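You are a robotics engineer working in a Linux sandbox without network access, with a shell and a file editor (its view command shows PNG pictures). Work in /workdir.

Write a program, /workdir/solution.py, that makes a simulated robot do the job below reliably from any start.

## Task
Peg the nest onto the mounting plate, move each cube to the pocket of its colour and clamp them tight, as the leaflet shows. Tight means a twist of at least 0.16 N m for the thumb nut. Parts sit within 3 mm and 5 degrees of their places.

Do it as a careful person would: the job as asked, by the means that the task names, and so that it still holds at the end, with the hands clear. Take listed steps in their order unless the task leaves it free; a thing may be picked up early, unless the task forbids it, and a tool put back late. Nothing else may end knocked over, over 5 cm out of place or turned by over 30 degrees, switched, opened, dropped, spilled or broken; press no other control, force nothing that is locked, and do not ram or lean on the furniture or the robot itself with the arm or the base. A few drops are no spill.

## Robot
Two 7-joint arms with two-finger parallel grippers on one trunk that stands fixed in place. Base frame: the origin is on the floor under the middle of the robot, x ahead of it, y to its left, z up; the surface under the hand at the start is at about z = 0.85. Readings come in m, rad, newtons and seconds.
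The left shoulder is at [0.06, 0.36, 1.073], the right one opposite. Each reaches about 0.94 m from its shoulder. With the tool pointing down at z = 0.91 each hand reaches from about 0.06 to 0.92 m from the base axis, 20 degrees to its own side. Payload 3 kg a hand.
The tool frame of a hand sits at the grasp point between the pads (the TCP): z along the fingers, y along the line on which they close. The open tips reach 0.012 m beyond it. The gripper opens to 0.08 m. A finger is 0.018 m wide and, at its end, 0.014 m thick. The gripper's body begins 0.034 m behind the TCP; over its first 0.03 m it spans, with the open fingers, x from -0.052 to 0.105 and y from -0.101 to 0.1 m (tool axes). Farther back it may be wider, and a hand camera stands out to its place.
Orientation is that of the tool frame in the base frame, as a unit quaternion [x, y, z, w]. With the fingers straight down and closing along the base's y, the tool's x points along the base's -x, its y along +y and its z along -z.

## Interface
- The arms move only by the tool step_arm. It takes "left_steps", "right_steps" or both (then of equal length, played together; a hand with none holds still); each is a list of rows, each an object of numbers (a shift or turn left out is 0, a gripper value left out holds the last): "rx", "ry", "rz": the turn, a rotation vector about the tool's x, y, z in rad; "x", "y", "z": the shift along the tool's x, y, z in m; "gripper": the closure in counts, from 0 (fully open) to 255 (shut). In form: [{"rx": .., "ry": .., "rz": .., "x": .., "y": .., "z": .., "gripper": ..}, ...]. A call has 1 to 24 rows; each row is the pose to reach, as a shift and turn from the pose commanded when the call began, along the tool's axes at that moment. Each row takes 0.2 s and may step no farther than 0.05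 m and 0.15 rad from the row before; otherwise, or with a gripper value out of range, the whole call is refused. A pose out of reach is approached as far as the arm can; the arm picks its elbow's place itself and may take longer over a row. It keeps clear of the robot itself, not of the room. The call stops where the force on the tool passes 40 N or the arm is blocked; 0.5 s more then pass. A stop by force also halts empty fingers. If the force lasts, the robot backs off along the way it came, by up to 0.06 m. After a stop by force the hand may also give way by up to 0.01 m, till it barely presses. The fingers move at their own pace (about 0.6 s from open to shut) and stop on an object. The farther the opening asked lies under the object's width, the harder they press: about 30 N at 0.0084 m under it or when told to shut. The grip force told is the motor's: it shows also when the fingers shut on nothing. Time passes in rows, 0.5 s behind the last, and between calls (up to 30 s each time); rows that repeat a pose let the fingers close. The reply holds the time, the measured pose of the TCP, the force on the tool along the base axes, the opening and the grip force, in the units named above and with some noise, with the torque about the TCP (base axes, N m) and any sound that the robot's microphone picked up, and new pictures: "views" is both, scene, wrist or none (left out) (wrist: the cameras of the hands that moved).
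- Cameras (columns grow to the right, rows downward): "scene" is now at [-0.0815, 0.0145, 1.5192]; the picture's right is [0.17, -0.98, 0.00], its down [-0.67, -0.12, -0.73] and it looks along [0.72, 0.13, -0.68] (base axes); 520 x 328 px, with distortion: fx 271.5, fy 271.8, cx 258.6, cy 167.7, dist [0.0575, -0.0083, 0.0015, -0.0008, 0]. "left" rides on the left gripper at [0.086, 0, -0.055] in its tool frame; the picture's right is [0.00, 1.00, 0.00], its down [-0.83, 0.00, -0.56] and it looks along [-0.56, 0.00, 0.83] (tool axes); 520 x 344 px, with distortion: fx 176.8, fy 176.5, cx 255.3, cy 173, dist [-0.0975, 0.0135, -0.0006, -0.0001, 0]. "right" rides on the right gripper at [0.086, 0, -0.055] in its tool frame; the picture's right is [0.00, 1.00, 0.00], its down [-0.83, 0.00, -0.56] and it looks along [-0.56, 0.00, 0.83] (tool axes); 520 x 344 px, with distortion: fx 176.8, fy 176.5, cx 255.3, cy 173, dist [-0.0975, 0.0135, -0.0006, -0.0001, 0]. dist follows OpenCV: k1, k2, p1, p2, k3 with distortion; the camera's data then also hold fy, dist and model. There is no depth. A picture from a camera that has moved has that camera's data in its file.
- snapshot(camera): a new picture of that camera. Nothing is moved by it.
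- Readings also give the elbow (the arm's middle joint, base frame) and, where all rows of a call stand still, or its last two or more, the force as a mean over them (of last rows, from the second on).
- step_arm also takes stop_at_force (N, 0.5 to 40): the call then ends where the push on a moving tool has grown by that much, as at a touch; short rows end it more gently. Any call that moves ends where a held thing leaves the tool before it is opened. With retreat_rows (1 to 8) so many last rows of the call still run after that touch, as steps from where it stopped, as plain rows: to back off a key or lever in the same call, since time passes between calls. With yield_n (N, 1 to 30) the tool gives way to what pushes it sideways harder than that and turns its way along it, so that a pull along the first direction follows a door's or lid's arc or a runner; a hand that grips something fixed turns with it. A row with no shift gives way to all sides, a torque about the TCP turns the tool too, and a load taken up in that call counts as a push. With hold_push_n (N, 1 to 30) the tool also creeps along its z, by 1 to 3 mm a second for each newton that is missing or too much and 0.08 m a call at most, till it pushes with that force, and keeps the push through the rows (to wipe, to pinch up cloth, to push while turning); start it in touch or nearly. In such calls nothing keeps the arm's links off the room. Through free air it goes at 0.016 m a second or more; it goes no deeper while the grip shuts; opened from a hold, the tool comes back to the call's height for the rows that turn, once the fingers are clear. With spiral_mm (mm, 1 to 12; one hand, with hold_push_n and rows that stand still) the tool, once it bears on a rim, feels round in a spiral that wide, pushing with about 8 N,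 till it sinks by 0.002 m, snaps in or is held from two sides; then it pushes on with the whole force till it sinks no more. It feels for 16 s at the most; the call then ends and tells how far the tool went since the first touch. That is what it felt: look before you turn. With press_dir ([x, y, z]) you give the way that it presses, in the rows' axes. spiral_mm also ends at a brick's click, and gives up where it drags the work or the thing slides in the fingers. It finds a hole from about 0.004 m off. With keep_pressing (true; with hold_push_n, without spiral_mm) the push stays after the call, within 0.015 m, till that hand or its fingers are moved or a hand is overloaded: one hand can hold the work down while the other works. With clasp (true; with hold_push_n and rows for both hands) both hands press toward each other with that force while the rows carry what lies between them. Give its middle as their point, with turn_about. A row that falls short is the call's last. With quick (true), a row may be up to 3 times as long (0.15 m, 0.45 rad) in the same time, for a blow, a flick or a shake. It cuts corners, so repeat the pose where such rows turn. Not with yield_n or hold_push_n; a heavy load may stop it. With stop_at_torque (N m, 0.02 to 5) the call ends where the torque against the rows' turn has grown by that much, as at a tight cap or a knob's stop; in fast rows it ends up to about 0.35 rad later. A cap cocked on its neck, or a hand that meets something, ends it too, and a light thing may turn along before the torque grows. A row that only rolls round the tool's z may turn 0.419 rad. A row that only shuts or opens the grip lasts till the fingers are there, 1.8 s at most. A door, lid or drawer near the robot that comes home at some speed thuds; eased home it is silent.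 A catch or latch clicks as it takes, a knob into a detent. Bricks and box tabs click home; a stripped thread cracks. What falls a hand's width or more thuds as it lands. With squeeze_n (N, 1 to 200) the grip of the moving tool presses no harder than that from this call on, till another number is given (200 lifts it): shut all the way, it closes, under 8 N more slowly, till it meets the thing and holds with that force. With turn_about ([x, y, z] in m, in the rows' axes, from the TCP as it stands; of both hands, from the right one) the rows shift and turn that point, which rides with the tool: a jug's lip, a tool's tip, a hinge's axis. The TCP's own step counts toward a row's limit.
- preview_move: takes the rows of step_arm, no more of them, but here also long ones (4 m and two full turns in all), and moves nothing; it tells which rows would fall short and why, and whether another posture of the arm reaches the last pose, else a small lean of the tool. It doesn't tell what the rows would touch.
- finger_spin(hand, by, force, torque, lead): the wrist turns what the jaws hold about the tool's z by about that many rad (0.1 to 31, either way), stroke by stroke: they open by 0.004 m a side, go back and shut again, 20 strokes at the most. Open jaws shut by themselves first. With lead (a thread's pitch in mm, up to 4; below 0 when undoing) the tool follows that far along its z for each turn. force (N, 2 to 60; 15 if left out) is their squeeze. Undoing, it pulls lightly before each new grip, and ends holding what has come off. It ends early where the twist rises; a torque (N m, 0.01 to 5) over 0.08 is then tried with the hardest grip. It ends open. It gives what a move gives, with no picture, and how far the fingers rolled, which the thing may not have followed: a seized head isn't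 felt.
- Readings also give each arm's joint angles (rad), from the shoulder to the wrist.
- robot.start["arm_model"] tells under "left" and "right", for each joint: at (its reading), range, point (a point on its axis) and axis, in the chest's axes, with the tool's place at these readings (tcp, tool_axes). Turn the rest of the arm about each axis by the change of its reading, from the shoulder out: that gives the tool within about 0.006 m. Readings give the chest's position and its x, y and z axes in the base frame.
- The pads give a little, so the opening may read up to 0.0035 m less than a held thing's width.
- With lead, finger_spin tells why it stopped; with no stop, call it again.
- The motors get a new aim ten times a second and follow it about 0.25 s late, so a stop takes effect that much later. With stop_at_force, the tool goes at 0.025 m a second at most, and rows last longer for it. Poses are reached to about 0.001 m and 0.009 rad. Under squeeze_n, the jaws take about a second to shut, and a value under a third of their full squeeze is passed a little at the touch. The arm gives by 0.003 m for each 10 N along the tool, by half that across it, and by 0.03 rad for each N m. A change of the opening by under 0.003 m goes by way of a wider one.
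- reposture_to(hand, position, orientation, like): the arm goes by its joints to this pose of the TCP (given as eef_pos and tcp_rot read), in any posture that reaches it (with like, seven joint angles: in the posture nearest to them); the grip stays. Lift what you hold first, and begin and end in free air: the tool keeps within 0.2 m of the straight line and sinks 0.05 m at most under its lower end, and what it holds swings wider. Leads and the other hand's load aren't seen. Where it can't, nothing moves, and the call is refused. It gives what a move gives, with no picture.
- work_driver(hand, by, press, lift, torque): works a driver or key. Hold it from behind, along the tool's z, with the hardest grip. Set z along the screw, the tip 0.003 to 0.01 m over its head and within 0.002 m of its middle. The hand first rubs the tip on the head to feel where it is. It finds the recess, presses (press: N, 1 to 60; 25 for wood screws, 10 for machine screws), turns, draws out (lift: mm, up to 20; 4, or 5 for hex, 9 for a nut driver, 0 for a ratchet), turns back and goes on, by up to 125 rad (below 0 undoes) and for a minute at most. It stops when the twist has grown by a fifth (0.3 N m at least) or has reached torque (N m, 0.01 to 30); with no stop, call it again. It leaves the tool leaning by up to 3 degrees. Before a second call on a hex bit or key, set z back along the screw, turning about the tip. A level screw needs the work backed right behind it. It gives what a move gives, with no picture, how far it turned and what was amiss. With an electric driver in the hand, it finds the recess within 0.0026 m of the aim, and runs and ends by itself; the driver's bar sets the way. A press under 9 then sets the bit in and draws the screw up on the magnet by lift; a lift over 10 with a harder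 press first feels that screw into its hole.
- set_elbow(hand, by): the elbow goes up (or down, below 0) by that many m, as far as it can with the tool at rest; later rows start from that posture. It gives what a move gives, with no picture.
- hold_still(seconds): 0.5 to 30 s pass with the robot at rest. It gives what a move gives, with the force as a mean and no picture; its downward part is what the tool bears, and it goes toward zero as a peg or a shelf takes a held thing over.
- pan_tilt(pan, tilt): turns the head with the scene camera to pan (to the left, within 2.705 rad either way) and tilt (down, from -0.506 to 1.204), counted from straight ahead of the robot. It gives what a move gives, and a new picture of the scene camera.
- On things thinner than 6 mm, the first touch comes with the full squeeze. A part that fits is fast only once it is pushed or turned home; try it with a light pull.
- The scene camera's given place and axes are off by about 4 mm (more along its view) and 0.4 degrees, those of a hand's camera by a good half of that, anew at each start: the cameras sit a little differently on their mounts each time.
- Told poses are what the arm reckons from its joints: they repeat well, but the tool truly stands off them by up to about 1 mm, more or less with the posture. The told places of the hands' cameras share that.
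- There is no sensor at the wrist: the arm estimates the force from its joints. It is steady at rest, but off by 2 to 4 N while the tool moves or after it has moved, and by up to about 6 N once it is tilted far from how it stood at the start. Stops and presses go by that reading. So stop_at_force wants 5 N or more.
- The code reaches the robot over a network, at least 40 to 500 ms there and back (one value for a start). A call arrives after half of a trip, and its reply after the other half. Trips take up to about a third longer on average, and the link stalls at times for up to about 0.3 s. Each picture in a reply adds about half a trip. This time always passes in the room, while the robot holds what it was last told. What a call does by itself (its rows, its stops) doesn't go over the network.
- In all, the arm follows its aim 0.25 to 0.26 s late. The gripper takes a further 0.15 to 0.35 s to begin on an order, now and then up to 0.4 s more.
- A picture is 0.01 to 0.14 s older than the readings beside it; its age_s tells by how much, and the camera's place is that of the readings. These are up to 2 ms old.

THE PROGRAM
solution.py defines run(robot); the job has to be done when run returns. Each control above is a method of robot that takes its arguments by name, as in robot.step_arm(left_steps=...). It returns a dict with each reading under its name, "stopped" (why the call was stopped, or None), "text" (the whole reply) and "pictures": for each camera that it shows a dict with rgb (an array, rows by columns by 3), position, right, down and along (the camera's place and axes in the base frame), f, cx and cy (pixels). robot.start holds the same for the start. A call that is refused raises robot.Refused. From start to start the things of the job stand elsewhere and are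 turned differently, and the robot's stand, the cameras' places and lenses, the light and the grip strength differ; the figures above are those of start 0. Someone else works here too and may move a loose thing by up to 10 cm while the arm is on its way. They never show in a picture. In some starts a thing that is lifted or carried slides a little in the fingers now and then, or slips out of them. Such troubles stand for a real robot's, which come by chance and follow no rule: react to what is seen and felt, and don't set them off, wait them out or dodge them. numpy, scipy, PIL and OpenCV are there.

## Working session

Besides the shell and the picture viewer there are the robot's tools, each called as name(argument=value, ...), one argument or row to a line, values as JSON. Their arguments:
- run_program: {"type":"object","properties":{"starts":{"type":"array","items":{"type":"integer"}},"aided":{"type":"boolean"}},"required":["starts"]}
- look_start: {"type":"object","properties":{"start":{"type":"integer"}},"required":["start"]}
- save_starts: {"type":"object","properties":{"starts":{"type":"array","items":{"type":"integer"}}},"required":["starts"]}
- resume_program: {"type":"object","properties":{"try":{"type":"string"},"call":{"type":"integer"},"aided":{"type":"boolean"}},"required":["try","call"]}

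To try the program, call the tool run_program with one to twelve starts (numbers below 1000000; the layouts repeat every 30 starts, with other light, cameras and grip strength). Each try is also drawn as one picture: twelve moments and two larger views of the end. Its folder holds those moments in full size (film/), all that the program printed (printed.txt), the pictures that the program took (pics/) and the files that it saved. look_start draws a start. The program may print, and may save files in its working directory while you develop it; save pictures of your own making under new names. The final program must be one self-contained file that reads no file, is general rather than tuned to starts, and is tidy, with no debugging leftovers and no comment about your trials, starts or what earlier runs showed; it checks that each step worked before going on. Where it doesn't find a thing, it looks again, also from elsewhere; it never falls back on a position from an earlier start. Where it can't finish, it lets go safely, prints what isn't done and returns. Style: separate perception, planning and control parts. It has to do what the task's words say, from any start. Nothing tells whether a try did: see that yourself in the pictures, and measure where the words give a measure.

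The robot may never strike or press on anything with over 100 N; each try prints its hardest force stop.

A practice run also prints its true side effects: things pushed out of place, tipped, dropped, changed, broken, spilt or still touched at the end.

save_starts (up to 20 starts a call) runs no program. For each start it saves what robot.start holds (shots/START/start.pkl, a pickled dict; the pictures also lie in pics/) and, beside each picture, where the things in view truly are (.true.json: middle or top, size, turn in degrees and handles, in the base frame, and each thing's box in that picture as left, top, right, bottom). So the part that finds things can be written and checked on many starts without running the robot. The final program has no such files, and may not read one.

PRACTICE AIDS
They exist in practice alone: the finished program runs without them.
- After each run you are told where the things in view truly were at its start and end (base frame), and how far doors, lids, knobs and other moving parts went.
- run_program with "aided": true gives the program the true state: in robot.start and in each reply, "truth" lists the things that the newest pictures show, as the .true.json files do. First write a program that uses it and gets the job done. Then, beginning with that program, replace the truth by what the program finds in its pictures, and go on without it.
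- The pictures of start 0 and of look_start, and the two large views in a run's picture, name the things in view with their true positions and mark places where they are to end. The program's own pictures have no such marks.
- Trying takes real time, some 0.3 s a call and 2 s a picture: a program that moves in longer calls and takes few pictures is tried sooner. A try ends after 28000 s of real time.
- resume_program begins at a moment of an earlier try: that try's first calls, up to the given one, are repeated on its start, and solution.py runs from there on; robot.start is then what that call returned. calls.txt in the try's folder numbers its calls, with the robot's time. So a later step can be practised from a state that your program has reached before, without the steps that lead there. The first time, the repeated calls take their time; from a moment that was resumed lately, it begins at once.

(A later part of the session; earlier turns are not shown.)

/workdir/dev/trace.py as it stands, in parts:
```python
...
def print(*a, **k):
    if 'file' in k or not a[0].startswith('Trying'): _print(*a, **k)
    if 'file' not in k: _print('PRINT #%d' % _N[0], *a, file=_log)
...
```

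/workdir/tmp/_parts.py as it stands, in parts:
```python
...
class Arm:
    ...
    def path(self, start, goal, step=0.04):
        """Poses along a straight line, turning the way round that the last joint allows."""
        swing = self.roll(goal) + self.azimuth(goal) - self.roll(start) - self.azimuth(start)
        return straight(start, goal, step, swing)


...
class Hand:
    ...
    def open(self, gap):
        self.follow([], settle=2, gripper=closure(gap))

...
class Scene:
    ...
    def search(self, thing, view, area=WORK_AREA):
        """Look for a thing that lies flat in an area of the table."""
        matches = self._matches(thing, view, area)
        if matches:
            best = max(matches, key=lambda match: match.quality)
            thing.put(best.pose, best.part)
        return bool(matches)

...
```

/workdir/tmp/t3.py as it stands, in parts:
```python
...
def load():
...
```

```bash
cd /workdir; python3 dev/lg.py 033_start129 200 252 | cut -c1-190
```

```text
#200 step R 13r t529.4 [ 0.6256 -0.0274 1.0054] F [0.9 1.5 0.7] Tz 0.21 gap 0.0352 0.1 heard: thud
#201 step R 4r t530.9 [ 0.6254 -0.0271 1.0053] F [0.2 1.9 1.1] Tz 0.16 gap 0.0352 0.0
#202 step R 1r g255 t532.3 [ 0.6254 -0.0271 1.0053] F [0.1 1.6 0.9] Tz 0.15 gap 0.0 26.8
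DROP nut row 9 [ 0.6521 -0.1043  0.9817]
PRINT #202 Trying again: injected drop of the nut
#203 step R 4r t533.9 [ 0.6254 -0.0271 1.0053] F [0.0 1.3 1.1] Tz 0.17 gap 0.0 26.9
#204 step R 7r t536.0 [ 0.626 -0.0269 1.065 ] F [-0.4 0.7 1.4] Tz -0.05 gap 0.0 26.3
#205 step R 6r g0 t538.0 [ 0.6047 -0.1069 1.0432] F [0.4 1.1 0.8] Tz 0.1 gap 0.0797 0.0
#206 snap R
   nofind thumb nut
   nofind thumb nut
   nofind thumb nut
   nofind thumb nut
   nofind thumb nut
   nofind thumb nut
   nofind thumb nut
#207 step R 17r t542.9 [ 0.4498 -0.4799 1.1494] F [0.7 1.2 2.3] Tz 0.07 gap 0.0797 0.1
#208 step L 19r g0 t547.5 [0.6103 0.0523 1.0431] F [-1.1 2.4 0.3] Tz -0.17 gap 0.0801 0.1
#209 snap L
   nofind thumb nut
   nofind thumb nut
   nofind thumb nut
   nofind thumb nut
   nofind thumb nut
   nofind thumb nut
   nofind thumb nut
#210 step L 9r g0 t550.9 [0.6739 0.0376 1.0432] F [-0.9 0.5 -1.7] Tz -0.06 gap 0.0801 0.0
#211 snap L
   nofind thumb nut
   nofind thumb nut
   nofind thumb nut
   nofind thumb nut
   nofind thumb nut
   nofind thumb nut
   nofind thumb nut
#212 step L 20r g0 t556.4 [0.4509 0.4793 1.1495] F [-1.4 -1.4 -1.4] Tz 0.01 gap 0.0801 0.0
#213 snap L
   nofind thumb nut
   nofind thumb nut
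   nofind thumb nut
   nofind thumb nut
   nofind thumb nut
   nofind thumb nut
   nofind thumb nut
#214 step R 4r g0 t558.6 [ 0.4511 -0.4804 1.1504] F [0.1 0.9 0.5] Tz 0.19 gap 0.0797 0.0
#215 snap R
   nofind thumb nut
   nofind thumb nut
   nofind thumb nut
   nofind thumb nut
   nofind thumb nut
   nofind thumb nut
   nofind thumb nut
#216 step L 14r g0 t562.9 [0.6215 0.2191 1.1491] F [-1.5 1.5 -1.1] Tz 0.02 gap 0.0801 0.1
#217 snap L
   nofind thumb nut
   nofind thumb nut
   nofind thumb nut
   nofind thumb nut
   nofind thumb nut
   nofind thumb nut
   nofind thumb nut
#218 step L 14r t567.2 [0.4508 0.4792 1.1492] F [-0.1 -0.8 1.5] Tz -0.02 gap 0.0801 0.0
#219 step R 14r g0 t570.8 [ 0.62 -0.2202 1.1496] F [0.1 2.0 0.3] Tz 0.07 gap 0.0797 0.1
#220 snap R
   nofind thumb nut
   nofind thumb nut
   nofind thumb nut
   nofind thumb nut
   nofind thumb nut
   nofind thumb nut
   nofind thumb nut
#221 step R 14r t574.9 [ 0.4504 -0.4806 1.15 ] F [0.2 1.6 1.8] Tz 0.12 gap 0.0797 0.1
#222 step L 16r g0 t579.0 [0.4479 0.099 1.1491] F [-0.2 1.0 0.9] Tz -0.19 gap 0.0801 0.0
#223 snap L
   fit thumb nut (0.6596 -0.0971 0.8499 y0.0 t3.9) d [0. 0. 0.] q 0.78/1.00 n53 found v1 err [ 13.2 -9.7 -15.1] dyaw -1.5 tt 0
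   ...4 fits, best: thumb nut (0.6337 -0.0787 0.8786 y-0.0 t1.2) d [0. 0. 0.] q 0.85/0.93 n46 found v1 err [-12.2 8.2 13.6] dyaw -1.5 tt 0
   nofind thumb nut
   nofind thumb nut
   nofind thumb nut
#224 step L 16r t584.0 [0.4504 0.479 1.1499] F [-1.1 0.1 0.9] Tz -0.16 gap 0.0801 0.0
#225 step R 18r g0 t588.4 [ 0.6315 -0.128 0.9999] F [0.8 0.1 1.9] Tz 0.12 gap 0.0797 0.0
#226 snap R
   fit thumb nut/RIM (0.6488 -0.0897 0.8547 y-38.9 t10.3) d [ 2.7 -2.2 -10. ] q 0.56/0.58 n158 any nutfit v2 err [ 2.7 -2.6 -4.6] dyaw 4.6 tt 0
   fit thumb nut/RIM (0.6489 -0.0898 0.8547 y-38.9 t10.3) d [ 0.1 -0.1 -0. ] q 0.39/0.05 n69 inplace v1 err [ 2.8 -2.7 -4.6] dyaw 4.6 tt 0
#227 step R 18r t597.2 [ 0.4497 -0.4807 1.1491] F [1.3 1.5 0.4] Tz 0.11 gap 0.0797 0.1
#228 step L 23r g0 t602.7 [ 0.6424 -0.0462 1.0004] F [-1.4 0.0 -0.5] Tz -0.11 gap 0.0801 0.0
#229 snap L
   fit thumb nut (0.6466 -0.0886 0.8635 y-0.0 t8.3) d [ 0.4 -1. -1.2] q 0.90/0.97 n63 any nutfit v2 err [ 0.7 -0.4 -1.6] dyaw -1.5 tt 0
   fit thumb nut (0.6465 -0.0885 0.8635 y0.0 t8.3) d [-0. 0.1 -0. ] q 1.00/1.00 n19 inplace v1 err [ 0.7 -0.3 -1.6] dyaw -1.5 tt 0
#230 step L 23r t617.2 [0.4487 0.4791 1.148 ] F [-0.6 -0.6 0.0] Tz 0.02 gap 0.0801 0.1
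#231 step R 19r g77 t621.8 [ 0.6248 -0.0994 0.9752] F [0.0 1.3 1.3] Tz 0.03 gap 0.0558 0.2
#232 snap R
   fit thumb nut (0.6471 -0.0863 0.8635 y0.0 t0.6) d [0.5 2.2 0.1] q 0.76/0.33 n105 v1 err [ 1.2 0.7 -1.5] dyaw -1.5 tt 0
   nofind thumb nut
#233 step R 12r g77 t625.5 [ 0.6468 -0.0885 0.9571] F [-0.7 1.7 1.7] Tz 0.21 gap 0.0558 0.0
#234 snap R
   fit thumb nut (0.6463 -0.0851 0.8641 y0.0 t5.9) d [-0.3 3.4 0.6] q 0.85/0.00 n120 v1 err [ 0.5 1.1 -1. ] dyaw -1.5 tt 0
   nofind thumb nut
   fit thumb nut (0.6457 -0.0863 0.8647 y-0.0 t5.0) d [-0.9 2.3 1.2] q 0.78/0.15 n227 any nutfit v2 err [ 0.3 0.5 -0.3] dyaw -1.5 tt 0
   fit thumb nut (0.6457 -0.0863 0.8647 y-0.0 t5.0) d [0. 0. 0.] q 0.78/0.00 n123 inplace v1 err [ 0.4 0.5 -0.3] dyaw -1.5 tt 0
   fit thumb nut/RIM (0.6482 -0.0869 0.8585 y-89.6 t37.5) d [ 1.6 1.6 -5. ] q 0.34/0.17 n149 any nutfit v1 err [ 2.3 -6.1 -2.2] dyaw -1.1 tt 0
   fit thumb nut/RIM (0.6483 -0.0870 0.8585 y-89.6 t37.5) d [ 0. -0. -0.] q 0.32/0.17 n151 inplace v1 err [ 2.3 -6.1 -2.2] dyaw -1.1 tt 0
PRINT #234 Trying again: the thumb nut is not where it was
#235 step R 7r g0 t635.2 [ 0.6187 -0.1666 1.0434] F [0.1 1.1 1.9] Tz 0.13 gap 0.0797 0.0
#236 snap R
   nofind thumb nut
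   nofind thumb nut
   nofind thumb nut
   nofind thumb nut
   nofind thumb nut
   nofind thumb nut
   nofind thumb nut
#237 step R 9r g0 t638.4 [ 0.5726 -0.1227 1.0436] F [-0.9 2.3 1.4] Tz -0.02 gap 0.0797 0.1
#238 snap R
   fit thumb nut (0.6584 -0.0818 0.8503 y-0.0 t9.6) d [0. 0. 0.] q 0.76/0.51 n71 found v1 err [ 11.1 4.8 -14.9] dyaw -1.5 tt 0
   fit thumb nut (0.6456 -0.0867 0.8655 y0.0 t3.2) d [0. 0. 0.] q 0.70/0.44 n73 found v1 err [-0.7 -0. 0.5] dyaw -1.5 tt 0
   nofind thumb nut
   nofind thumb nut
   nofind thumb nut
   nofind thumb nut
   nofind thumb nut
#239 step R 15r g0 t643.2 [ 0.6776 -0.1198 0.9857] F [-1.1 1.8 2.0] Tz 0.08 gap 0.0797 0.0
#240 snap R
   fit thumb nut/RIM (0.6483 -0.0804 0.8604 y102.7 t35.3) d [ 2.6 6.3 -5.1] q 0.48/0.46 n156 any nutfit v2 err [ 4.4 -3. -3.1] dyaw 11.2 tt 0
   fit thumb nut/RIM (0.6484 -0.0802 0.8604 y102.7 t35.3) d [ 0.1 0.2 -0. ] q 0.37/0.23 n64 inplace v1 err [ 4.6 -2.9 -3.1] dyaw 11.2 tt 0
#241 step R 19r t652.4 [ 0.4488 -0.4791 1.1499] F [-0.2 2.4 2.0] Tz 0.0 gap 0.0797 0.0
#242 step L 23r g0 t657.8 [ 0.6516 -0.0418 0.987 ] F [-2.0 0.3 -1.0] Tz -0.08 gap 0.0801 0.0
#243 snap L
   fit thumb nut/RIM (0.6375 -0.0909 0.8760 y-167.5 t2.0) d [-8.1 -4.2 10.6] q 0.39/0.21 n149 any nutfit v2 err [-6.4 -3.4 16.6] dyaw 11.0 tt 0
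   fit thumb nut/RIM (0.6375 -0.0908 0.8760 y-167.5 t2.0) d [ 0. 0. -0.] q 0.06/0.00 n69 inplace v1 err [-6.4 -3.4 16.6] dyaw 11.0 tt 0
#244 step L 17r g0 t666.8 [ 0.7012 -0.079 0.9854] F [-1.6 -0.4 -0.5] Tz 0.11 gap 0.0801 0.1
#245 snap L
   fit thumb nut (0.6473 -0.0881 0.8643 y0.0 t9.7) d [ 1.6 -1.4 -1.2] q 0.77/0.73 n164 any nutfit v2 err [ 0.8 0.2 -0.8] dyaw -1.5 tt 0
   fit thumb nut (0.6472 -0.0879 0.8643 y0.0 t9.7) d [-0.1 0.2 -0. ] q 0.81/1.00 n92 inplace v1 err [ 0.8 0.3 -0.8] dyaw -1.5 tt 0
#246 step L 21r t678.5 [0.4613 0.4538 1.1438] F [0.1 0.5 0.4] Tz -0.1 gap 0.0801 0.0
#247 step L 4r t680.0 [0.4499 0.4781 1.1515] F [-1.8 0.0 -0.1] Tz 0.01 gap 0.0801 0.1
#248 step R 19r g77 t684.6 [ 0.6234 -0.0993 0.9737] F [1.1 2.2 0.8] Tz 0.23 gap 0.0558 0.0
#249 snap R
   fit thumb nut (0.6465 -0.0869 0.8648 y0.0 t2.5) d [-0.7 1.3 0.5] q 0.86/0.43 n106 v1 err [ 0.2 0.1 -0.3] dyaw -1.5 tt 0
   fit thumb nut (0.6569 -0.0841 0.8521 y0.0 t8.7) d [0. 0. 0.] q 0.71/0.50 n98 found v1 err [ 9.6 2.9 -13. ] dyaw -1.5 tt 0
#250 step R 12r g77 t688.4 [ 0.6469 -0.0882 0.9581] F [0.6 1.1 1.6] Tz 0.18 gap 0.0558 0.0
#251 snap R
   fit thumb nut (0.6531 -0.0862 0.8521 y0.6 t8.8) d [-3.7 -2.1 -0.1] q 0.22/0.00 n115 v1 err [ 7.6 1.9 -13. ] dyaw -0.9 tt 0
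   nofind thumb nut
   fit thumb nut (0.6473 -0.0857 0.8639 y0.0 t4.3) d [-9.6 -1.6 11.8] q 0.85/0.19 n225 any nutfit v2 err [ 0.9 0.8 -1.1] dyaw -1.5 tt 0
   fit thumb nut (0.6473 -0.0856 0.8640 y0.0 t4.3) d [0. 0.1 0. ] q 0.84/0.00 n121 inplace v1 err [ 1. 0.9 -1.1] dyaw -1.5 tt 0
   fit thumb nut/RIM (0.6427 -0.0874 0.8450 y-46.2 t14.9) d [-14.2 -3.3 -7.2] q 0.39/0.14 n125 any nutfit v1 err [ -2.7 -1.1 -14.3] dyaw -2.7 tt 0
   fit thumb nut/RIM (0.6428 -0.0874 0.8450 y-46.1 t14.9) d [ 0.1 -0.1 -0. ] q 0.39/0.14 n128 inplace v1 err [ -2.5 -1.1 -14.3] dyaw -2.6 tt 0
PRINT #251 Trying again: the thumb nut is not where it was
#252 step R 7r g0 t698.2 [ 0.6296 -0.1621 1.0428] F [1.6 0.8 2.8] Tz 0.04 gap 0.0797 0.1
```

```bash
cd /workdir; cat dev/crop.py; python3 - <<'E'
import pickle,glob,re,numpy as np
np.set_printoptions(precision=2,suppress=True,linewidth=200)
for f in sorted(glob.glob('runs/033_start154/[0-9]*.pkl')):
    n=int(f[-7:-4])
    if n<205: continue
    d=pickle.load(open(f,'rb'))['last']
    print(n,np.array(d['left_eef_pos']),np.array(d['left_joint angles']),np.array(d['left_elbow']))
import pickle
s=pickle.load(open('shots/0/start.pkl','rb'))
for j in s['arm_model']['left']['joints'] if 'joints' in s['arm_model']['left'] else [s['arm_model']['left']]: print(j)
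E
tail -12 runs/033_start154/log.txt | cut -c1-700; grep -n -A2 "^#319\|^#320" runs/033_start154/log.txt | cut -c1-600
```

```text
"""crop.py name half RUN:n,n,n RUN:n ..."""
import pickle,cv2,sys,numpy as np
name,h=sys.argv[1],int(sys.argv[2]); ims=[]
for a in sys.argv[3:]:
    run,ns=a.split(':')
    for n in ns.split(','):
        r=pickle.load(open(f'/workdir/runs/{run}/{int(n):03d}.pkl','rb'))
        ts=[t for t in r['truth'] if name in t['name']]; p=r['pic']; im=np.asarray(p['rgb'])
        if ts:
            R=np.column_stack([p['right'],p['down'],p['along']]); l=(np.array(ts[0]['centre'])-p['position'])@R
            x=l[:2]/l[2]; r2=x@x; x=x*(1+p['dist'][0]*r2+p['dist'][1]*r2*r2)
            u,v=int(x[0]*p['f']+p['cx']),int(x[1]*p['f']+p['cy']); u=min(max(u,0),519); v=min(max(v,0),343)
            im=cv2.copyMakeBorder(im,h,h,h,h,0)[v:v+2*h,u:u+2*h]
        im=np.ascontiguousarray(cv2.resize(im,(240,240),interpolation=cv2.INTER_CUBIC)[...,::-1])
        cv2.putText(im,f"{run[-3:]}:{n} t{ts[0]['tilt'] if ts else '-'}",(3,14),0,0.45,(0,255,255),1,cv2.LINE_AA); ims.append(im)
while len(ims)%6: ims.append(np.zeros_like(ims[0]))
cv2.imwrite('/workdir/tmp/a.png',np.vstack([np.hstack(ims[i:i+6]) for i in range(0,len(ims),6)]))
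209 [0.61 0.17 1.04] [-0.65  0.24  1.05  1.97 -0.24  1.06 -0.73] [0.2  0.37 1.37]
211 [0.77 0.2  1.01] [-0.33  0.83  0.85  1.26 -0.61  1.32 -1.4 ] [0.34 0.39 1.25]
213 [0.77 0.2  1.01] [-0.33  0.82  0.85  1.26 -0.61  1.31 -1.4 ] [0.33 0.39 1.25]
215 [0.75 0.14 0.94] [-0.14  0.79  0.62  1.38 -0.47  1.12  0.15] [0.34 0.35 1.25]
226 [0.59 0.13 1.04] [-0.6   0.25  1.07  1.98 -0.26  1.05 -0.72] [0.2  0.37 1.37]
228 [0.8  0.19 1.03] [-0.4   0.78  0.9   1.36 -0.66  1.09 -1.39] [0.32 0.4  1.26]
230 [0.78 0.16 1.01] [-0.19  0.81  0.72  1.2  -0.52  1.32 -0.62] [0.34 0.36 1.25]
232 [0.78 0.11 0.94] [-0.07  0.77  0.53  1.45 -0.54  0.81  0.44] [0.33 0.34 1.25]
241 [ 0.74 -0.13  0.9 ] [ 0.55  1.05  0.35  1.1  -1.46  1.02  1.84] [0.31 0.17 1.16]
249 [0.45 0.48 1.15] [-0.43 -0.48  0.12  2.35  0.05  1.28 -0.34] [-0.    0.32  1.39]
251 [0.45 0.48 1.15] [-0.43 -0.48  0.12  2.35  0.05  1.28 -0.34] [-0.    0.32  1.39]
257 [0.45 0.48 1.15] [-0.43 -0.48  0.12  2.35  0.05  1.28 -0.34] [-0.    0.32  1.39]
262 [0.45 0.48 1.15] [-0.43 -0.48  0.12  2.35  0.05  1.28 -0.34] [-0.    0.32  1.39]
265 [0.59 0.06 1.06] [-0.01  0.24  0.57  1.83 -0.14  1.12  0.1 ] [0.2  0.32 1.36]
267 [0.61 0.05 1.04] [-0.1   0.37  0.7   1.75 -0.25  1.12 -0.7 ] [0.24 0.32 1.34]
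{'at': [0.07837, -0.53966, 0.08482, 2.50874, 0.04712, 1.16989, 0.13142], 'range': [[-2.86234, 2.86234], [-1.72788, 1.72788], [-2.86234, 2.86234], [0.10472, 3.03687], [-2.86234, 2.86234], [-0.57596, 3.12414], [-3.64774, 2.07694]], 'point': [[0.06, 0.36, 0.0], [0.06, 0.36, 0.0], [-0.1019, 0.3727, 0.2711], [-0.0321, 0.3602, 0.3133], [0.3498, 0.3053, 0.2399], [0.3498, 0.3053, 0.2399], [0.4371, 0.2936, 0.133]], 'axis': [[0.0, 0.0, -1.0], [0.0784, 0.9969, 0.0], [0.5123, -0.0403, -0.8579], [0.1505, 0.9877, 0.0435], [-0.9131, 0.122, 0.389], [0.1325, 0.9912, 0.0001], [-0.0013, 0.0001, 1.0]], 'slides': [False, False, False, False, False, False, False], 'tcp': [0.4373, 0.2936, 0.033], 'tool_axes': [[-1.0, 0.0014, -0.0013], [0.0014, 1.0, -0.0001], [0.0013, -0.0001, -1.0]]}
PRINT #320 Trying again: there is no way to get at the thumb nut
PRINT #320 Trying again: there is no way to get at the thumb nut
PRINT #320 Trying again: there is no way to get at the thumb nut
PRINT #320 Trying again: there is no way to get at the thumb nut
PRINT #320 Giving up: too many tries
#321 step_arm {'left_steps': "19 rows, last {'x': -0.3978, 'y': 0.2151, 'z': -0.1218, 'rx': -0.0066, 'ry': 0.0087, 'rz': 1.4448}"}
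      t963.0 [0.6152 0.0591 1.0293] F [-2.1, 0.3, 1.6] T [-0.2, -0.27, 0.25] gap 0.0559 0.0 stops so far: 1, the hardest at 40 N
         off [0. 0. 0.] [0. 0. 0.]
#322 step_arm {'right_steps': "4 rows, last {'x': -0.0011, 'y': -0.0005, 'z': -0.0007, 'rx': 0.004, 'rz': -0.006}"}
      t964.6 [ 0.4498 -0.4802  1.1499] F [0.9, 0.6, 0.0] T [-0.08, 0.15, -0.23] gap 0.0327 0.1 stops so far: 1, the hardest at 40 N
         off [-0.2 -0.2 -0.1] [-0.34 -0.    0.23]
PRINT #322 Not done: the thumb nut is not tight.
1001:#319 step_arm {'left_steps': "7 rows, last {'x': -0.0006, 'y': 0.0005, 'z': -0.072}"}
1002-      t931.0 [0.6154 0.057  1.0297] F [-1.3, 2.2, 0.2] T [-0.09, 0.02, 0.08] gap 0.0559 0.1 stops so far: 1, the hardest at 40 N
1003-         off [0. 0. 0.] [0. 0. 0.]
1004:#320 step_arm {'left_steps': "18 rows, last {'x': -0.001, 'y': 0.0228, 'z': -0.0219, 'rx': -0.0045, 'ry': 0.0109, 'rz': 1.9553} g77"}
1005-      t932.0 [0.6154 0.0571 1.0295] F [-1.7, 1.9, 0.7] T [0.02, -0.02, 0.07] gap 0.0559 0.0 stops so far: 1, the hardest at 40 N
1006-         off [0. 0. 0.] [0. 0. 0.]
```

```bash
cd /workdir; python3 dev/crop.py "thumb nut" 60 033_start129:232,234,249,251
```

```text
(no output)
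```

View /workdir/tmp/a.png

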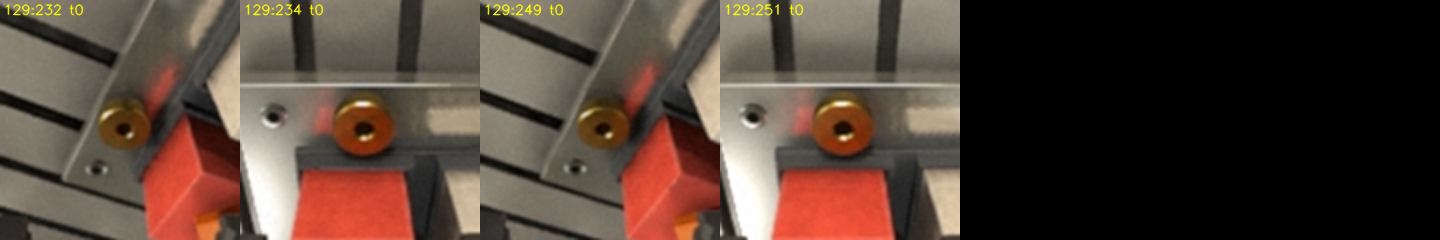

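View /workdir/runs/033_start154/film.png

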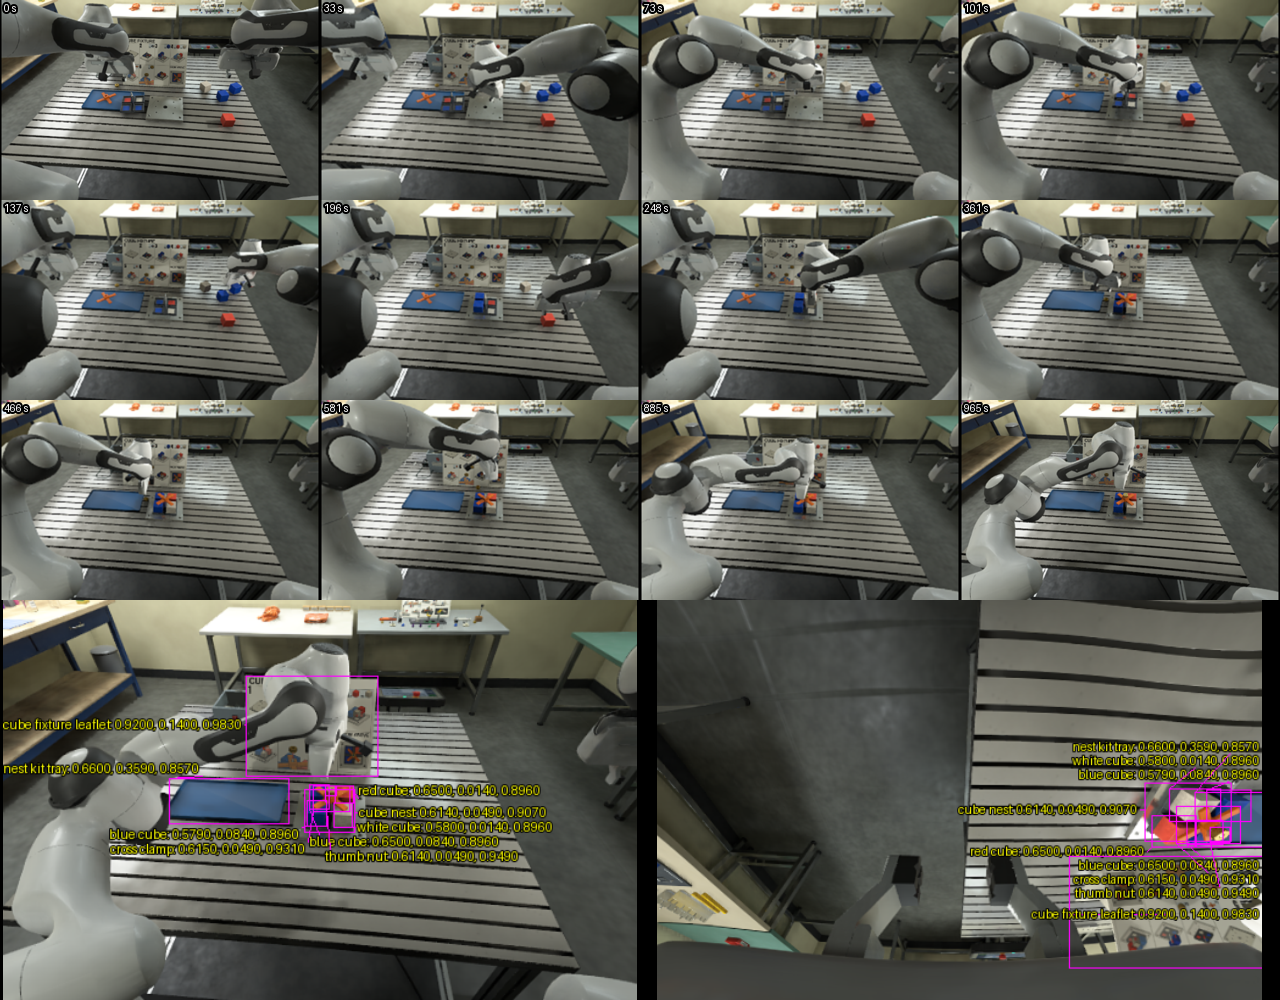

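```bash
cd /workdir; python3 dev/lg.py 033_start154 265 300 | cut -c1-220; ls runs/033_start154 | grep -v pkl; sed -n '318,323p' runs/033_start154/calls.txt | cut -c1-400
```

```text
#265 snap L
#266 step L 10r g77 t696.2 [0.6145 0.0468 1.0436] F [-1.8 -0.9 2.4] Tz 0.06 gap 0.0559 0.1 
#267 snap L
   fit thumb nut (0.6147 0.0494 0.9496 y67.4 t5.8) d [ 1. 1.3 -0.2] q 0.83/1.00 n226 any nutfit v2 err [0.1 0.9 0.6] dyaw -11.1 tt 0
   fit thumb nut (0.6148 0.0494 0.9496 y67.4 t5.8) d [0.1 0. 0. ] q 0.84/1.00 n122 inplace v1 err [0.2 1. 0.6] dyaw -11.1 tt 0
#268 step L 4r g77 t703.2 [0.6154 0.048 1.0425] F [-2.1 -0.5 1.7] Tz -0.1 gap 0.0559 0.1 
#269 step L 5r t704.9 [0.6156 0.048 1.0164] F [-0.5 1.1 2.0] Tz 0.01 gap 0.0559 0.1 
#270 step L 13r feel t708.3 [0.6157 0.0482 0.9711] F [-1.6 0.9 1.6] Tz 0.01 gap 0.0559 0.1 
#271 fing L t774.4 [0.6146 0.0481 0.9692] F [-1.5 1.0 2.0] Tz -0.02 gap 0.0413 0.0  fingers rolled: 18.675 | strokes: 7
#272 fing L t837.5 [0.6143 0.049 0.9674] F [-0.8 -0.2 2.1] Tz 0.27 gap 0.041 0.1  fingers rolled: 15.708 | strokes: 6
#273 fing L t885.4 [0.6152 0.0546 0.9682] F [-0.7 -0.6 1.5] Tz 0.14 gap 0.0259 22.4  fingers rolled: 4.189 | strokes: 7 | stopped: the arm has no room for the strokes
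#274 step L 17r t886.4 [0.6152 0.0546 0.9682] F [-0.7 -0.5 1.9] Tz 0.15 gap 0.0259 28.6 
#275 step L 1r t887.3 [0.6151 0.055 0.9678] F [-1.3 1.7 2.6] Tz 0.17 gap 0.0259 28.5 
#276 step L 1r t888.2 [0.6151 0.055 0.9678] F [-1.1 1.3 2.6] Tz 0.15 gap 0.0259 28.8 
#277 step L 1r t889.1 [0.6151 0.055 0.9678] F [-1.5 1.0 2.7] Tz 0.19 gap 0.0259 28.5 
#278 step L 1r t890.1 [0.6151 0.055 0.9678] F [-1.5 0.9 2.5] Tz 0.17 gap 0.0259 29.0 
#279 step L 1r t891.0 [0.6151 0.055 0.9678] F [-1.1 1.0 2.6] Tz 0.2 gap 0.0259 29.2 
#280 step L 1r t892.0 [0.6151 0.055 0.9678] F [-1.7 0.9 2.7] Tz 0.21 gap 0.0259 28.5 
#281 step L 1r g255 t892.9 [0.6151 0.055 0.9678] F [-1.4 0.6 2.5] Tz 0.23 gap 0.0259 28.7 
#282 step L 1r t893.9 [0.6151 0.055 0.9678] F [-1.8 1.0 2.3] Tz 0.26 gap 0.0259 28.3 
#283 step L 1r t894.9 [0.6151 0.055 0.9678] F [-1.6 0.6 2.2] Tz 0.22 gap 0.0259 29.0 
#284 step L 1r t895.8 [0.6151 0.055 0.9678] F [-1.5 0.6 2.3] Tz 0.21 gap 0.0259 28.6 
#285 step L 1r t896.8 [0.6151 0.055 0.9678] F [-1.3 0.7 2.6] Tz 0.22 gap 0.0259 28.1 
#286 step L 1r t897.7 [0.6151 0.055 0.9678] F [-1.9 0.4 2.4] Tz 0.23 gap 0.0259 28.3 
#287 step L 1r t898.7 [0.6151 0.055 0.9678] F [-1.6 0.6 2.4] Tz 0.22 gap 0.0259 29.1 
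#288 step L 1r t899.6 [0.6151 0.055 0.9678] F [-1.7 0.4 2.6] Tz 0.22 gap 0.0259 28.6 
#289 step L 1r t900.6 [0.6151 0.055 0.9678] F [-1.8 0.2 2.4] Tz 0.27 gap 0.0259 29.1 
#290 step L 1r t901.5 [0.6151 0.055 0.9678] F [-1.7 0.4 2.5] Tz 0.24 gap 0.0259 28.9 
#291 step L 1r t902.5 [0.6151 0.055 0.9678] F [-1.8 0.1 2.4] Tz 0.24 gap 0.0259 28.3 
#292 step L 1r t903.4 [0.6151 0.055 0.9678] F [-1.6 0.3 2.8] Tz 0.24 gap 0.0259 28.6 
#293 step L 1r t904.4 [0.6151 0.055 0.9678] F [-1.4 0.3 2.7] Tz 0.2 gap 0.0259 29.0 
#294 step L 1r t905.3 [0.6151 0.055 0.9678] F [-1.7 0.5 2.3] Tz 0.22 gap 0.0259 28.4 
#295 step L 1r t906.2 [0.6151 0.055 0.9678] F [-1.7 0.3 2.7] Tz 0.26 gap 0.0259 28.6 
#296 step L 1r t907.2 [0.6151 0.055 0.9678] F [-1.4 0.1 2.7] Tz 0.26 gap 0.0259 28.7 
#297 step L 1r t908.2 [0.6151 0.055 0.9678] F [-1.5 0.1 2.7] Tz 0.23 gap 0.0259 29.0 
#298 step L 1r t909.1 [0.6151 0.055 0.9678] F [-1.4 0.1 2.9] Tz 0.21 gap 0.0259 29.0 
#299 step L 1r t910.1 [0.6152 0.055 0.9678] F [-1.3 0.1 2.8] Tz 0.23 gap 0.0259 28.9 
#300 step L 1r t911.1 [0.6152 0.055 0.9678] F [-1.2 0.1 2.6] Tz 0.2 gap 0.0259 28.8 
calls.txt
film
film.png
log.txt
pics
printed.txt
solution.py
318 929.5 s step_arm
319 931.0 s step_arm
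320 932.0 s step_arm
321 963.0 s step_arm
322 964.6 s step_arm
```

```bash
cd /workdir; python3 - <<'E'
import pickle,glob,re,numpy as np,os
np.set_printoptions(precision=2,suppress=True,linewidth=200,floatmode='fixed')
for d in sorted(glob.glob('runs/02[08]_*')+glob.glob('runs/03*_*')):
    if not os.path.exists(d+'/log.txt'): continue
    L=open(d+'/log.txt').read().split('\n')
    sp=[(int(re.match(r'#(\d+)',l).group(1)),'left' if 'left' in l else 'right',L[i+1]) for i,l in enumerate(L) if re.match(r'#\d+ finger_spin',l)]
    if not sp: continue
    ns=sorted(int(f[-7:-4]) for f in glob.glob(d+'/[0-9][0-9][0-9].pkl'))
    side=sp[0][1]
    b=[n for n in ns if n<sp[0][0]][-1]; a=[n for n in ns if n>sp[-1][0]]
    B=pickle.load(open(f'{d}/{b:03d}.pkl','rb'))['last']
    s=f"{d[5:]:13s}{side[0]} {np.array(B[side+'_joint angles'])[[0,2,4,6]]} ez{B[side+'_elbow'][2]:.2f}"
    if a:
        A=pickle.load(open(f'{d}/{a[0]:03d}.pkl','rb'))['last']; s+=f" > {np.array(A[side+'_joint angles'])[[0,2,4,6]]} ez{A[side+'_elbow'][2]:.2f}"
    s+=' '+' '.join(re.search(r'rolled: (\S+)',x[2]).group(1)[:4]+'/'+re.search(r'strokes: (\d+)',x[2]).group(1) for x in sp)+' '+(re.search(r'stopped: (.*)',sp[-1][2]).group(1)[:22] if 'stopped' in sp[-1][2] else '')
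    print(s)
E
```

```text
020_start61  l [ 0.13  0.41 -0.14 -0.20] ez1.35 > [ 0.10  0.42 -0.14 -1.56] ez1.35 19.1/7 15.7/6 4.03/4 the twist at the wrist
020_start64  l [-0.28  0.91 -0.37 -0.04] ez1.34 > [ 0.09  0.43 -0.14 -1.55] ez1.35 19.3/7 15.5/6 6.92/5 the twist at the wrist
020_start66  l [ 0.12  0.43 -0.15 -0.19] ez1.35 > [ 0.09  0.43 -0.14 -1.55] ez1.35 19.1/7 15.7/6 6.37/5 the twist at the wrist
020_start67  r [ 0.04  0.34 -0.07 -0.38] ez1.37 > [ 0.05  0.28 -0.06 -1.61] ez1.37 17.8/7 15.7/6 15.7/6 7.88/5 the twist at the wrist
020_start70  l [ 0.02  0.67 -0.30 -0.03] ez1.33 > [ 0.16  0.45 -0.19 -1.52] ez1.33 19.3/7 15.5/6 3.57/4 the twist at the wrist
020_start74  l [ 0.04  0.58 -0.36 -0.17] ez1.28 > [ 0.17  0.35 -0.21 -1.54] ez1.28 19.0/7 15.7/6 15.7/6 12.5/5 15.7/6 
020_start79  r [-1.94  1.56  1.27 -0.82] ez1.17 > [-2.10  2.08  0.73 -1.96] ez1.25 18.1/7 15.7/6 5.63/5 the twist at the wrist
020_start83  r [-0.01  0.60 -0.29 -0.54] ez1.32 > [ 0.10  0.41 -0.19 -1.53] ez1.32 18.1/7 15.8/6 7.57/5 11.6/7 the twist at the wrist
020_start86  l [-0.23  0.76 -0.34 -0.17] ez1.33 > [ 0.03  0.39 -0.15 -1.54] ez1.34 19.1/7 15.5/6 3.57/5 the twist at the wrist
028_start102 r [-0.08  0.66 -0.24 -0.12] ez1.35 > [ 0.13  0.38 -0.12 -1.57] ez1.35 17.6/7 15.8/6 4.46/4 the twist at the wrist
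028_start105 l [ 0.21  0.24 -0.10 -0.32] ez1.34 > [-0.02  0.46 -0.19 -1.52] ez1.34 19.1/7 15.5/6 2.74/3 0.29/2 0.31/2 the twist at the wrist
028_start106 r [-0.08  0.66 -0.24 -0.53] ez1.35 > [ 0.13  0.38 -0.12 -1.57] ez1.35 18.1/7 15.7/6 4.46/4 the twist at the wrist
028_start107 r [-0.09  0.59 -0.26 -0.23] ez1.33 > [ 0.06  0.35 -0.14 -1.55] ez1.34 17.8/7 15.8/6 3.66/4 the twist at the wrist
028_start110 l [-0.41  1.10 -0.51 -0.34] ez1.32 > [ 0.01  0.52 -0.18 -1.52] ez1.35 19.0/7 15.5/6 3.64/4 0.03/2 the twist at the wrist
028_start112 r [-0.02  0.50 -0.21 -0.26] ez1.33 > [ 0.07  0.35 -0.14 -1.55] ez1.34 17.8/7 15.7/6 3.82/4 the twist at the wrist
028_start114 l [ 0.05  0.79 -0.56 -0.44] ez1.24 > [ 0.52  0.01 -0.01  0.83] ez1.28 18.6/7 15.7/6 2.61/3 the twist at the wrist
028_start116 l [-0.16  0.67 -0.29 -0.21] ez1.33 > [ 0.01  0.42 -0.16 -1.54] ez1.34 19.1/7 15.5/6 3.45/4 the twist at the wrist
028_start117 r [-0.10  0.69 -0.26 -0.12] ez1.35 > [ 0.14  0.37 -0.12 -1.56] ez1.35 17.6/7 15.8/6 4.46/4 the twist at the wrist
028_start93  r [ 0.12  0.43 -0.20 -0.20] ez1.32 > [ 0.12  0.38 -0.18 -1.54] ez1.32 17.8/7 15.7/6 4.46/4 the twist at the wrist
028_start95  l [ 0.05  0.52 -0.18 -0.15] ez1.35 > [ 0.08  0.45 -0.15 -1.54] ez1.35 19.1/7 15.7/6 3.21/4 the twist at the wrist
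030_start120 l [-1.83  2.00  0.71 -0.70] ez1.28 > [-1.87  1.97  0.71 -2.02] ez1.28 18.5/7 15.7/6 4.01/4 the twist at the wrist
030_start122 l [-0.10  0.59 -0.25 -0.23] ez1.33 > [ 0.02  0.41 -0.16 -1.54] ez1.34 19.1/7 15.5/6 2.74/3 the twist at the wrist
030_start128 r [-1.60  1.84  0.71 -1.11] ez1.30 > [-1.78  2.08  0.47 -1.94] ez1.33 18.6/7 15.7/6 3.22/4 the twist at the wrist
030_start131 r [-0.16  0.66 -0.29 -0.20] ez1.33 > [ 0.06  0.35 -0.14 -1.55] ez1.34 17.8/7 15.7/6 4.46/4 the twist at the wrist
030_start138 r [ 0.07  0.60 -0.26 -0.45] ez1.33 > [ 0.15  0.45 -0.18 -1.53] ez1.34 17.9/7 15.8/6 3.89/4 the twist at the wrist
030_start141 r [-0.01  0.71 -0.33 -0.01] ez1.33 > [ 0.17  0.43 -0.18 -1.53] ez1.34 17.6/7 15.7/6 4.46/4 the twist at the wrist
030_start145 r [-1.98  2.28  0.52 -0.93] ez1.29 > [-1.94  2.10  0.66 -1.97] ez1.27 18.5/7 15.7/6 3.56/4 the twist at the wrist
032_start120 l [ 0.47  0.01 -0.00 -0.30] ez1.32 > [ 0.12  0.40 -0.18 -1.52] ez1.32 19.1/7 15.7/6 2.61/3 the twist at the wrist
032_start131 r [-2.00  2.25  0.42 -0.65] ez1.32 > [-1.92  2.06  0.56 -1.97] ez1.31 18.3/7 15.7/6 4.25/4 the twist at the wrist
032_start138 l [-1.81  2.21  0.47 -0.48] ez1.32 > [-1.72  1.98  0.65 -2.01] ez1.29 18.6/7 15.5/6 3.89/4 the twist at the wrist
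032_start145 r [-1.76  1.54  1.25 -1.17] ez1.18 > [-1.94  2.10  0.66 -1.97] ez1.27 18.5/7 15.7/6 3.21/4 the twist at the wrist
032_start149 l [ 0.16  0.51 -0.29 -0.09] ez1.30 > [ 0.19  0.41 -0.23 -1.51] ez1.30 19.1/7 15.7/6 3.15/4 the twist at the wrist
032_start152 l [ 0.37  0.04 -0.02 -0.38] ez1.34 > [ 0.03  0.39 -0.16 -1.54] ez1.34 19.0/7 15.7/6 3.21/4 the twist at the wrist
032_start157 r [-0.75  1.23 -0.44 -0.13] ez1.35 > [ 0.04  0.29 -0.05 -1.61] ez1.37 17.6/7 15.8/6 4.34/4 the twist at the wrist
033_start154 l [-0.10  0.70 -0.25 -0.70] ez1.34 18.6/7 15.7/6 4.18/7 the arm has no room fo
033_start166 r [-0.46  1.18 -0.58 -0.51] ez1.32 > [ 0.27  0.26 -0.05  0.04] ez1.36 18.1/7 15.8/6 3.21/4 the twist at the wrist
033_start177 r [-0.50  1.26 -0.66 -0.46] ez1.31 > [ 0.27  0.25 -0.06  0.04] ez1.37 18.1/7 15.8/6 3.21/4 the twist at the wrist
033_start183 r [-2.00  2.28  0.46 -0.97] ez1.31 > [-1.93  2.09  0.59 -1.97] ez1.29 18.6/7 15.7/6 3.21/4 the twist at the wrist
```

```bash
cd /workdir; cp -r dev/parts tmp/parts_v5; cat > solution.py <<'E'
import numpy as np
def run(robot):
    def show(t,r): print(t, r['left_eef_pos'], r['left_joint angles'], r['left_elbow'], r['left_finger_gap'], r['stopped'])
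    show('start', robot.start)
    for k in range(3):
        r = robot.finger_spin(hand='left', by=31, force=25, torque=0.25, lead=1.25); show('spin', r)
        print([l for l in r['text'].split('\n') if not l.startswith(('left','right','chest','head','time','truth'))])
        if r['stopped']: break
    r = robot.step_arm(left_steps=[{'gripper':77},{},{}]); show('open', r)
    r = robot.set_elbow(hand='left', by=0.4); show('elbow', r); print([l for l in r['text'].split('\n') if not l.startswith(('left','right','chest','head','time','truth'))])
    r = robot.step_arm(left_steps=[{'z':-0.02},{'z':-0.04},{'z':-0.06},{'z':-0.08},{'z':-0.08}]); show('up', r)
    try:
        r = robot.reposture_to(hand='left', position=[0.45,0.48,1.15], orientation=[0,1,0,0], like=[0.079, -0.539, 0.086, 2.508, 0.047, 1.169, 0.131]); show('rep', r)
    except robot.Refused as e: print('refused', e)
E
```

```text
(no output)
```

resume_program(
  try="033_start154",
  call=270,
)

```text
start 154: the program ran to its end; ended at 874 s after 7 calls; force stops 1, the hardest at 40 N; side effects: none; picture: runs/034_start154/film.png
truly, at the start (base frame, m): cube nest middle [0.621, 0.237, 0.906], turned 7.0 degrees; blue cube middle [0.73, -0.288, 0.875], turned 16.0 degrees; white cube middle [0.817, -0.197, 0.875], turned -59.0 degrees; red cube middle [0.535, -0.277, 0.875], turned 7.0 degrees; blue cube middle [0.814, -0.38, 0.875], turned -63.0 degrees; cross clamp middle [0.675, 0.415, 0.864], turned -48.0 degrees; thumb nut middle [0.804, 0.386, 0.858], turned 74.0 degrees; nest kit tray middle [0.66, 0.359, 0.857], turned -90.0 degrees; cube fixture leaflet middle [0.92, 0.14, 0.983], turned -90.0 degrees
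truly, at the end (base frame, m): cube nest middle [0.615, 0.049, 0.907], turned -90.0 degrees; blue cube middle [0.579, 0.084, 0.896], turned 91.0 degrees; white cube middle [0.58, 0.014, 0.896], turned 1.0 degrees; red cube middle [0.65, 0.014, 0.896], turned 0.0 degrees; blue cube middle [0.65, 0.084, 0.896], turned 0.0 degrees; cross clamp middle [0.615, 0.049, 0.931], turned -45.0 degrees; thumb nut middle [0.615, 0.049, 0.949], turned 149.0 degrees; nest kit tray middle [0.66, 0.359, 0.857], turned -90.0 degrees
truly, parts that move: feeder power switch turns from -12 (shut) to 12 (open) degrees: -12 at the start, -12 to -12 on the way, -12 at the end
start [0.6157, 0.048, 0.9711] [-0.07, 0.45, 0.649, 1.824, -0.321, 0.977, -0.658] [0.2599, 0.324, 1.329] 0.0559 None
spin [0.6141, 0.0484, 0.9681] [-0.279, 0.552, 0.904, 1.82, -0.508, 1.019, -3.508] [0.279, 0.3552, 1.3148] 0.0421 None
['stops so far: 1, the hardest at 40 N', 'fingers rolled: 18.675', 'strokes: 7']
spin [0.6144, 0.0489, 0.966] [-0.227, 0.529, 0.84, 1.817, -0.457, 1.012, -3.547] [0.2762, 0.3468, 1.318] 0.041 None
['stops so far: 1, the hardest at 40 N', 'fingers rolled: 15.708', 'strokes: 6']
spin [0.6141, 0.0491, 0.966] [-0.133, 0.48, 0.726, 1.827, -0.384, 0.984, -2.953] [0.266, 0.332, 1.325] 0.041 the twist at the wrist rose to the torque asked for
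['stops so far: 1, the hardest at 40 N', 'fingers rolled: 2.723', 'strokes: 3', 'stopped: the twist at the wrist rose to the torque asked for']
open [0.6141, 0.0491, 0.966] [-0.133, 0.48, 0.726, 1.827, -0.384, 0.984, -2.953] [0.266, 0.332, 1.325] 0.0562 None
elbow [0.6141, 0.049, 0.966] [0.01, 0.431, 0.559, 1.833, -0.279, 0.962, -3.018] [0.255, 0.3141, 1.331] 0.0562 None
['stops so far: 1, the hardest at 40 N']
up [0.6141, 0.048, 1.0459] [-0.012, 0.34, 0.595, 1.745, -0.215, 1.126, -3.058] [0.23, 0.3161, 1.3479] 0.0562 None
rep [0.4496, 0.4802, 1.1496] [-0.072, -0.485, -0.192, 2.347, -0.094, 1.274, -0.215] [-0.017, 0.3701, 1.39] 0.0562 None
```

```bash
cd /workdir; cat > solution.py <<'E'
import numpy as np
def run(robot):
    def show(t,r): print(t, r['time_s'], r['left_eef_pos'], r['left_joint angles'], r['left_elbow'], r['left_finger_gap'], r['stopped'], [l for l in r['text'].split('\n') if not l.startswith(('left','right','chest','head','time','truth','stops'))])
    show('start', robot.start)
    r = robot.step_arm(left_steps=[{'gripper':77},{},{}]); show('open', r)
    r = robot.set_elbow(hand='left', by=0.4); show('elbow', r)
    rows=[{'z':-0.02},{'z':-0.04},{'z':-0.06},{'z':-0.08},{'z':-0.08}]
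    print(robot.preview_move(left_steps=rows)['text'][:600])
    r = robot.step_arm(left_steps=rows); show('up', r)
    r = robot.set_elbow(hand='left', by=0.4); show('elbow', r)
    try:
        r = robot.reposture_to(hand='left', position=[0.45,0.48,1.15], orientation=[0,1,0,0], like=[0.079, -0.539, 0.086, 2.508, 0.047, 1.169, 0.131]); show('rep', r)
    except robot.Refused as e: print('refused', e)
E
```

```text
(no output)
```

resume_program(
  try="033_start154",
  call=273,
)

```text
start 154: the program ran to its end; ended at 897 s after 6 calls; force stops 0; side effects: none; picture: runs/035_start154/film.png
truly, at the start (base frame, m): cube nest middle [0.621, 0.237, 0.906], turned 7.0 degrees; blue cube middle [0.73, -0.288, 0.875], turned 16.0 degrees; white cube middle [0.817, -0.197, 0.875], turned -59.0 degrees; red cube middle [0.535, -0.277, 0.875], turned 7.0 degrees; blue cube middle [0.814, -0.38, 0.875], turned -63.0 degrees; cross clamp middle [0.675, 0.415, 0.864], turned -48.0 degrees; thumb nut middle [0.804, 0.386, 0.858], turned 74.0 degrees; nest kit tray middle [0.66, 0.359, 0.857], turned -90.0 degrees; cube fixture leaflet middle [0.92, 0.14, 0.983], turned -90.0 degrees
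truly, at the end (base frame, m): cube nest middle [0.614, 0.049, 0.907], turned -90.0 degrees; blue cube middle [0.579, 0.084, 0.896], turned 90.0 degrees; white cube middle [0.58, 0.014, 0.896], turned 0.0 degrees; red cube middle [0.65, 0.014, 0.896], turned 0.0 degrees; blue cube middle [0.65, 0.084, 0.896], turned 0.0 degrees; cross clamp middle [0.615, 0.049, 0.931], turned -45.0 degrees; thumb nut middle [0.614, 0.049, 0.949], turned 154.0 degrees; nest kit tray middle [0.66, 0.359, 0.857], turned -90.0 degrees
start 885.4 [0.6152, 0.0545, 0.9682] [-0.588, 1.339, 1.63, 1.763, -1.34, 1.578, -3.663] [0.3609, 0.4619, 1.15] 0.0259 the arm has no room for the strokes ['fingers rolled: 4.189', 'strokes: 7', 'stopped: the arm has no room for the strokes']
open 887.1 [0.6152, 0.0545, 0.9682] [-0.588, 1.346, 1.634, 1.763, -1.346, 1.583, -3.663] [0.3609, 0.462, 1.1491] 0.0559 None []
elbow 888.2 [0.6152, 0.0545, 0.9682] [-0.588, 1.346, 1.634, 1.763, -1.346, 1.583, -3.663] [0.3609, 0.462, 1.1491] 0.0559 None []
left hand would fall short: row 4, 5 (row 4: joint 7 at its end (1 is at the shoulder); short by 0.012 m and 0.0 rad; another posture of the arm reaches the last pose)
up 890.0 [0.6147, 0.0565, 1.0367] [-0.497, 1.559, 1.93, 1.686, -1.524, 1.923, -3.643] [0.3739, 0.4432, 1.1058] 0.0559 None []
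elbow 891.1 [0.6148, 0.0567, 1.0368] [-0.497, 1.559, 1.93, 1.686, -1.524, 1.923, -3.643] [0.3739, 0.4432, 1.1058] 0.0559 None []
rep 896.6 [0.4497, 0.4798, 1.1497] [-0.08, -0.485, -0.187, 2.346, -0.087, 1.274, -0.222] [-0.017, 0.369, 1.3899] 0.0559 None []
```

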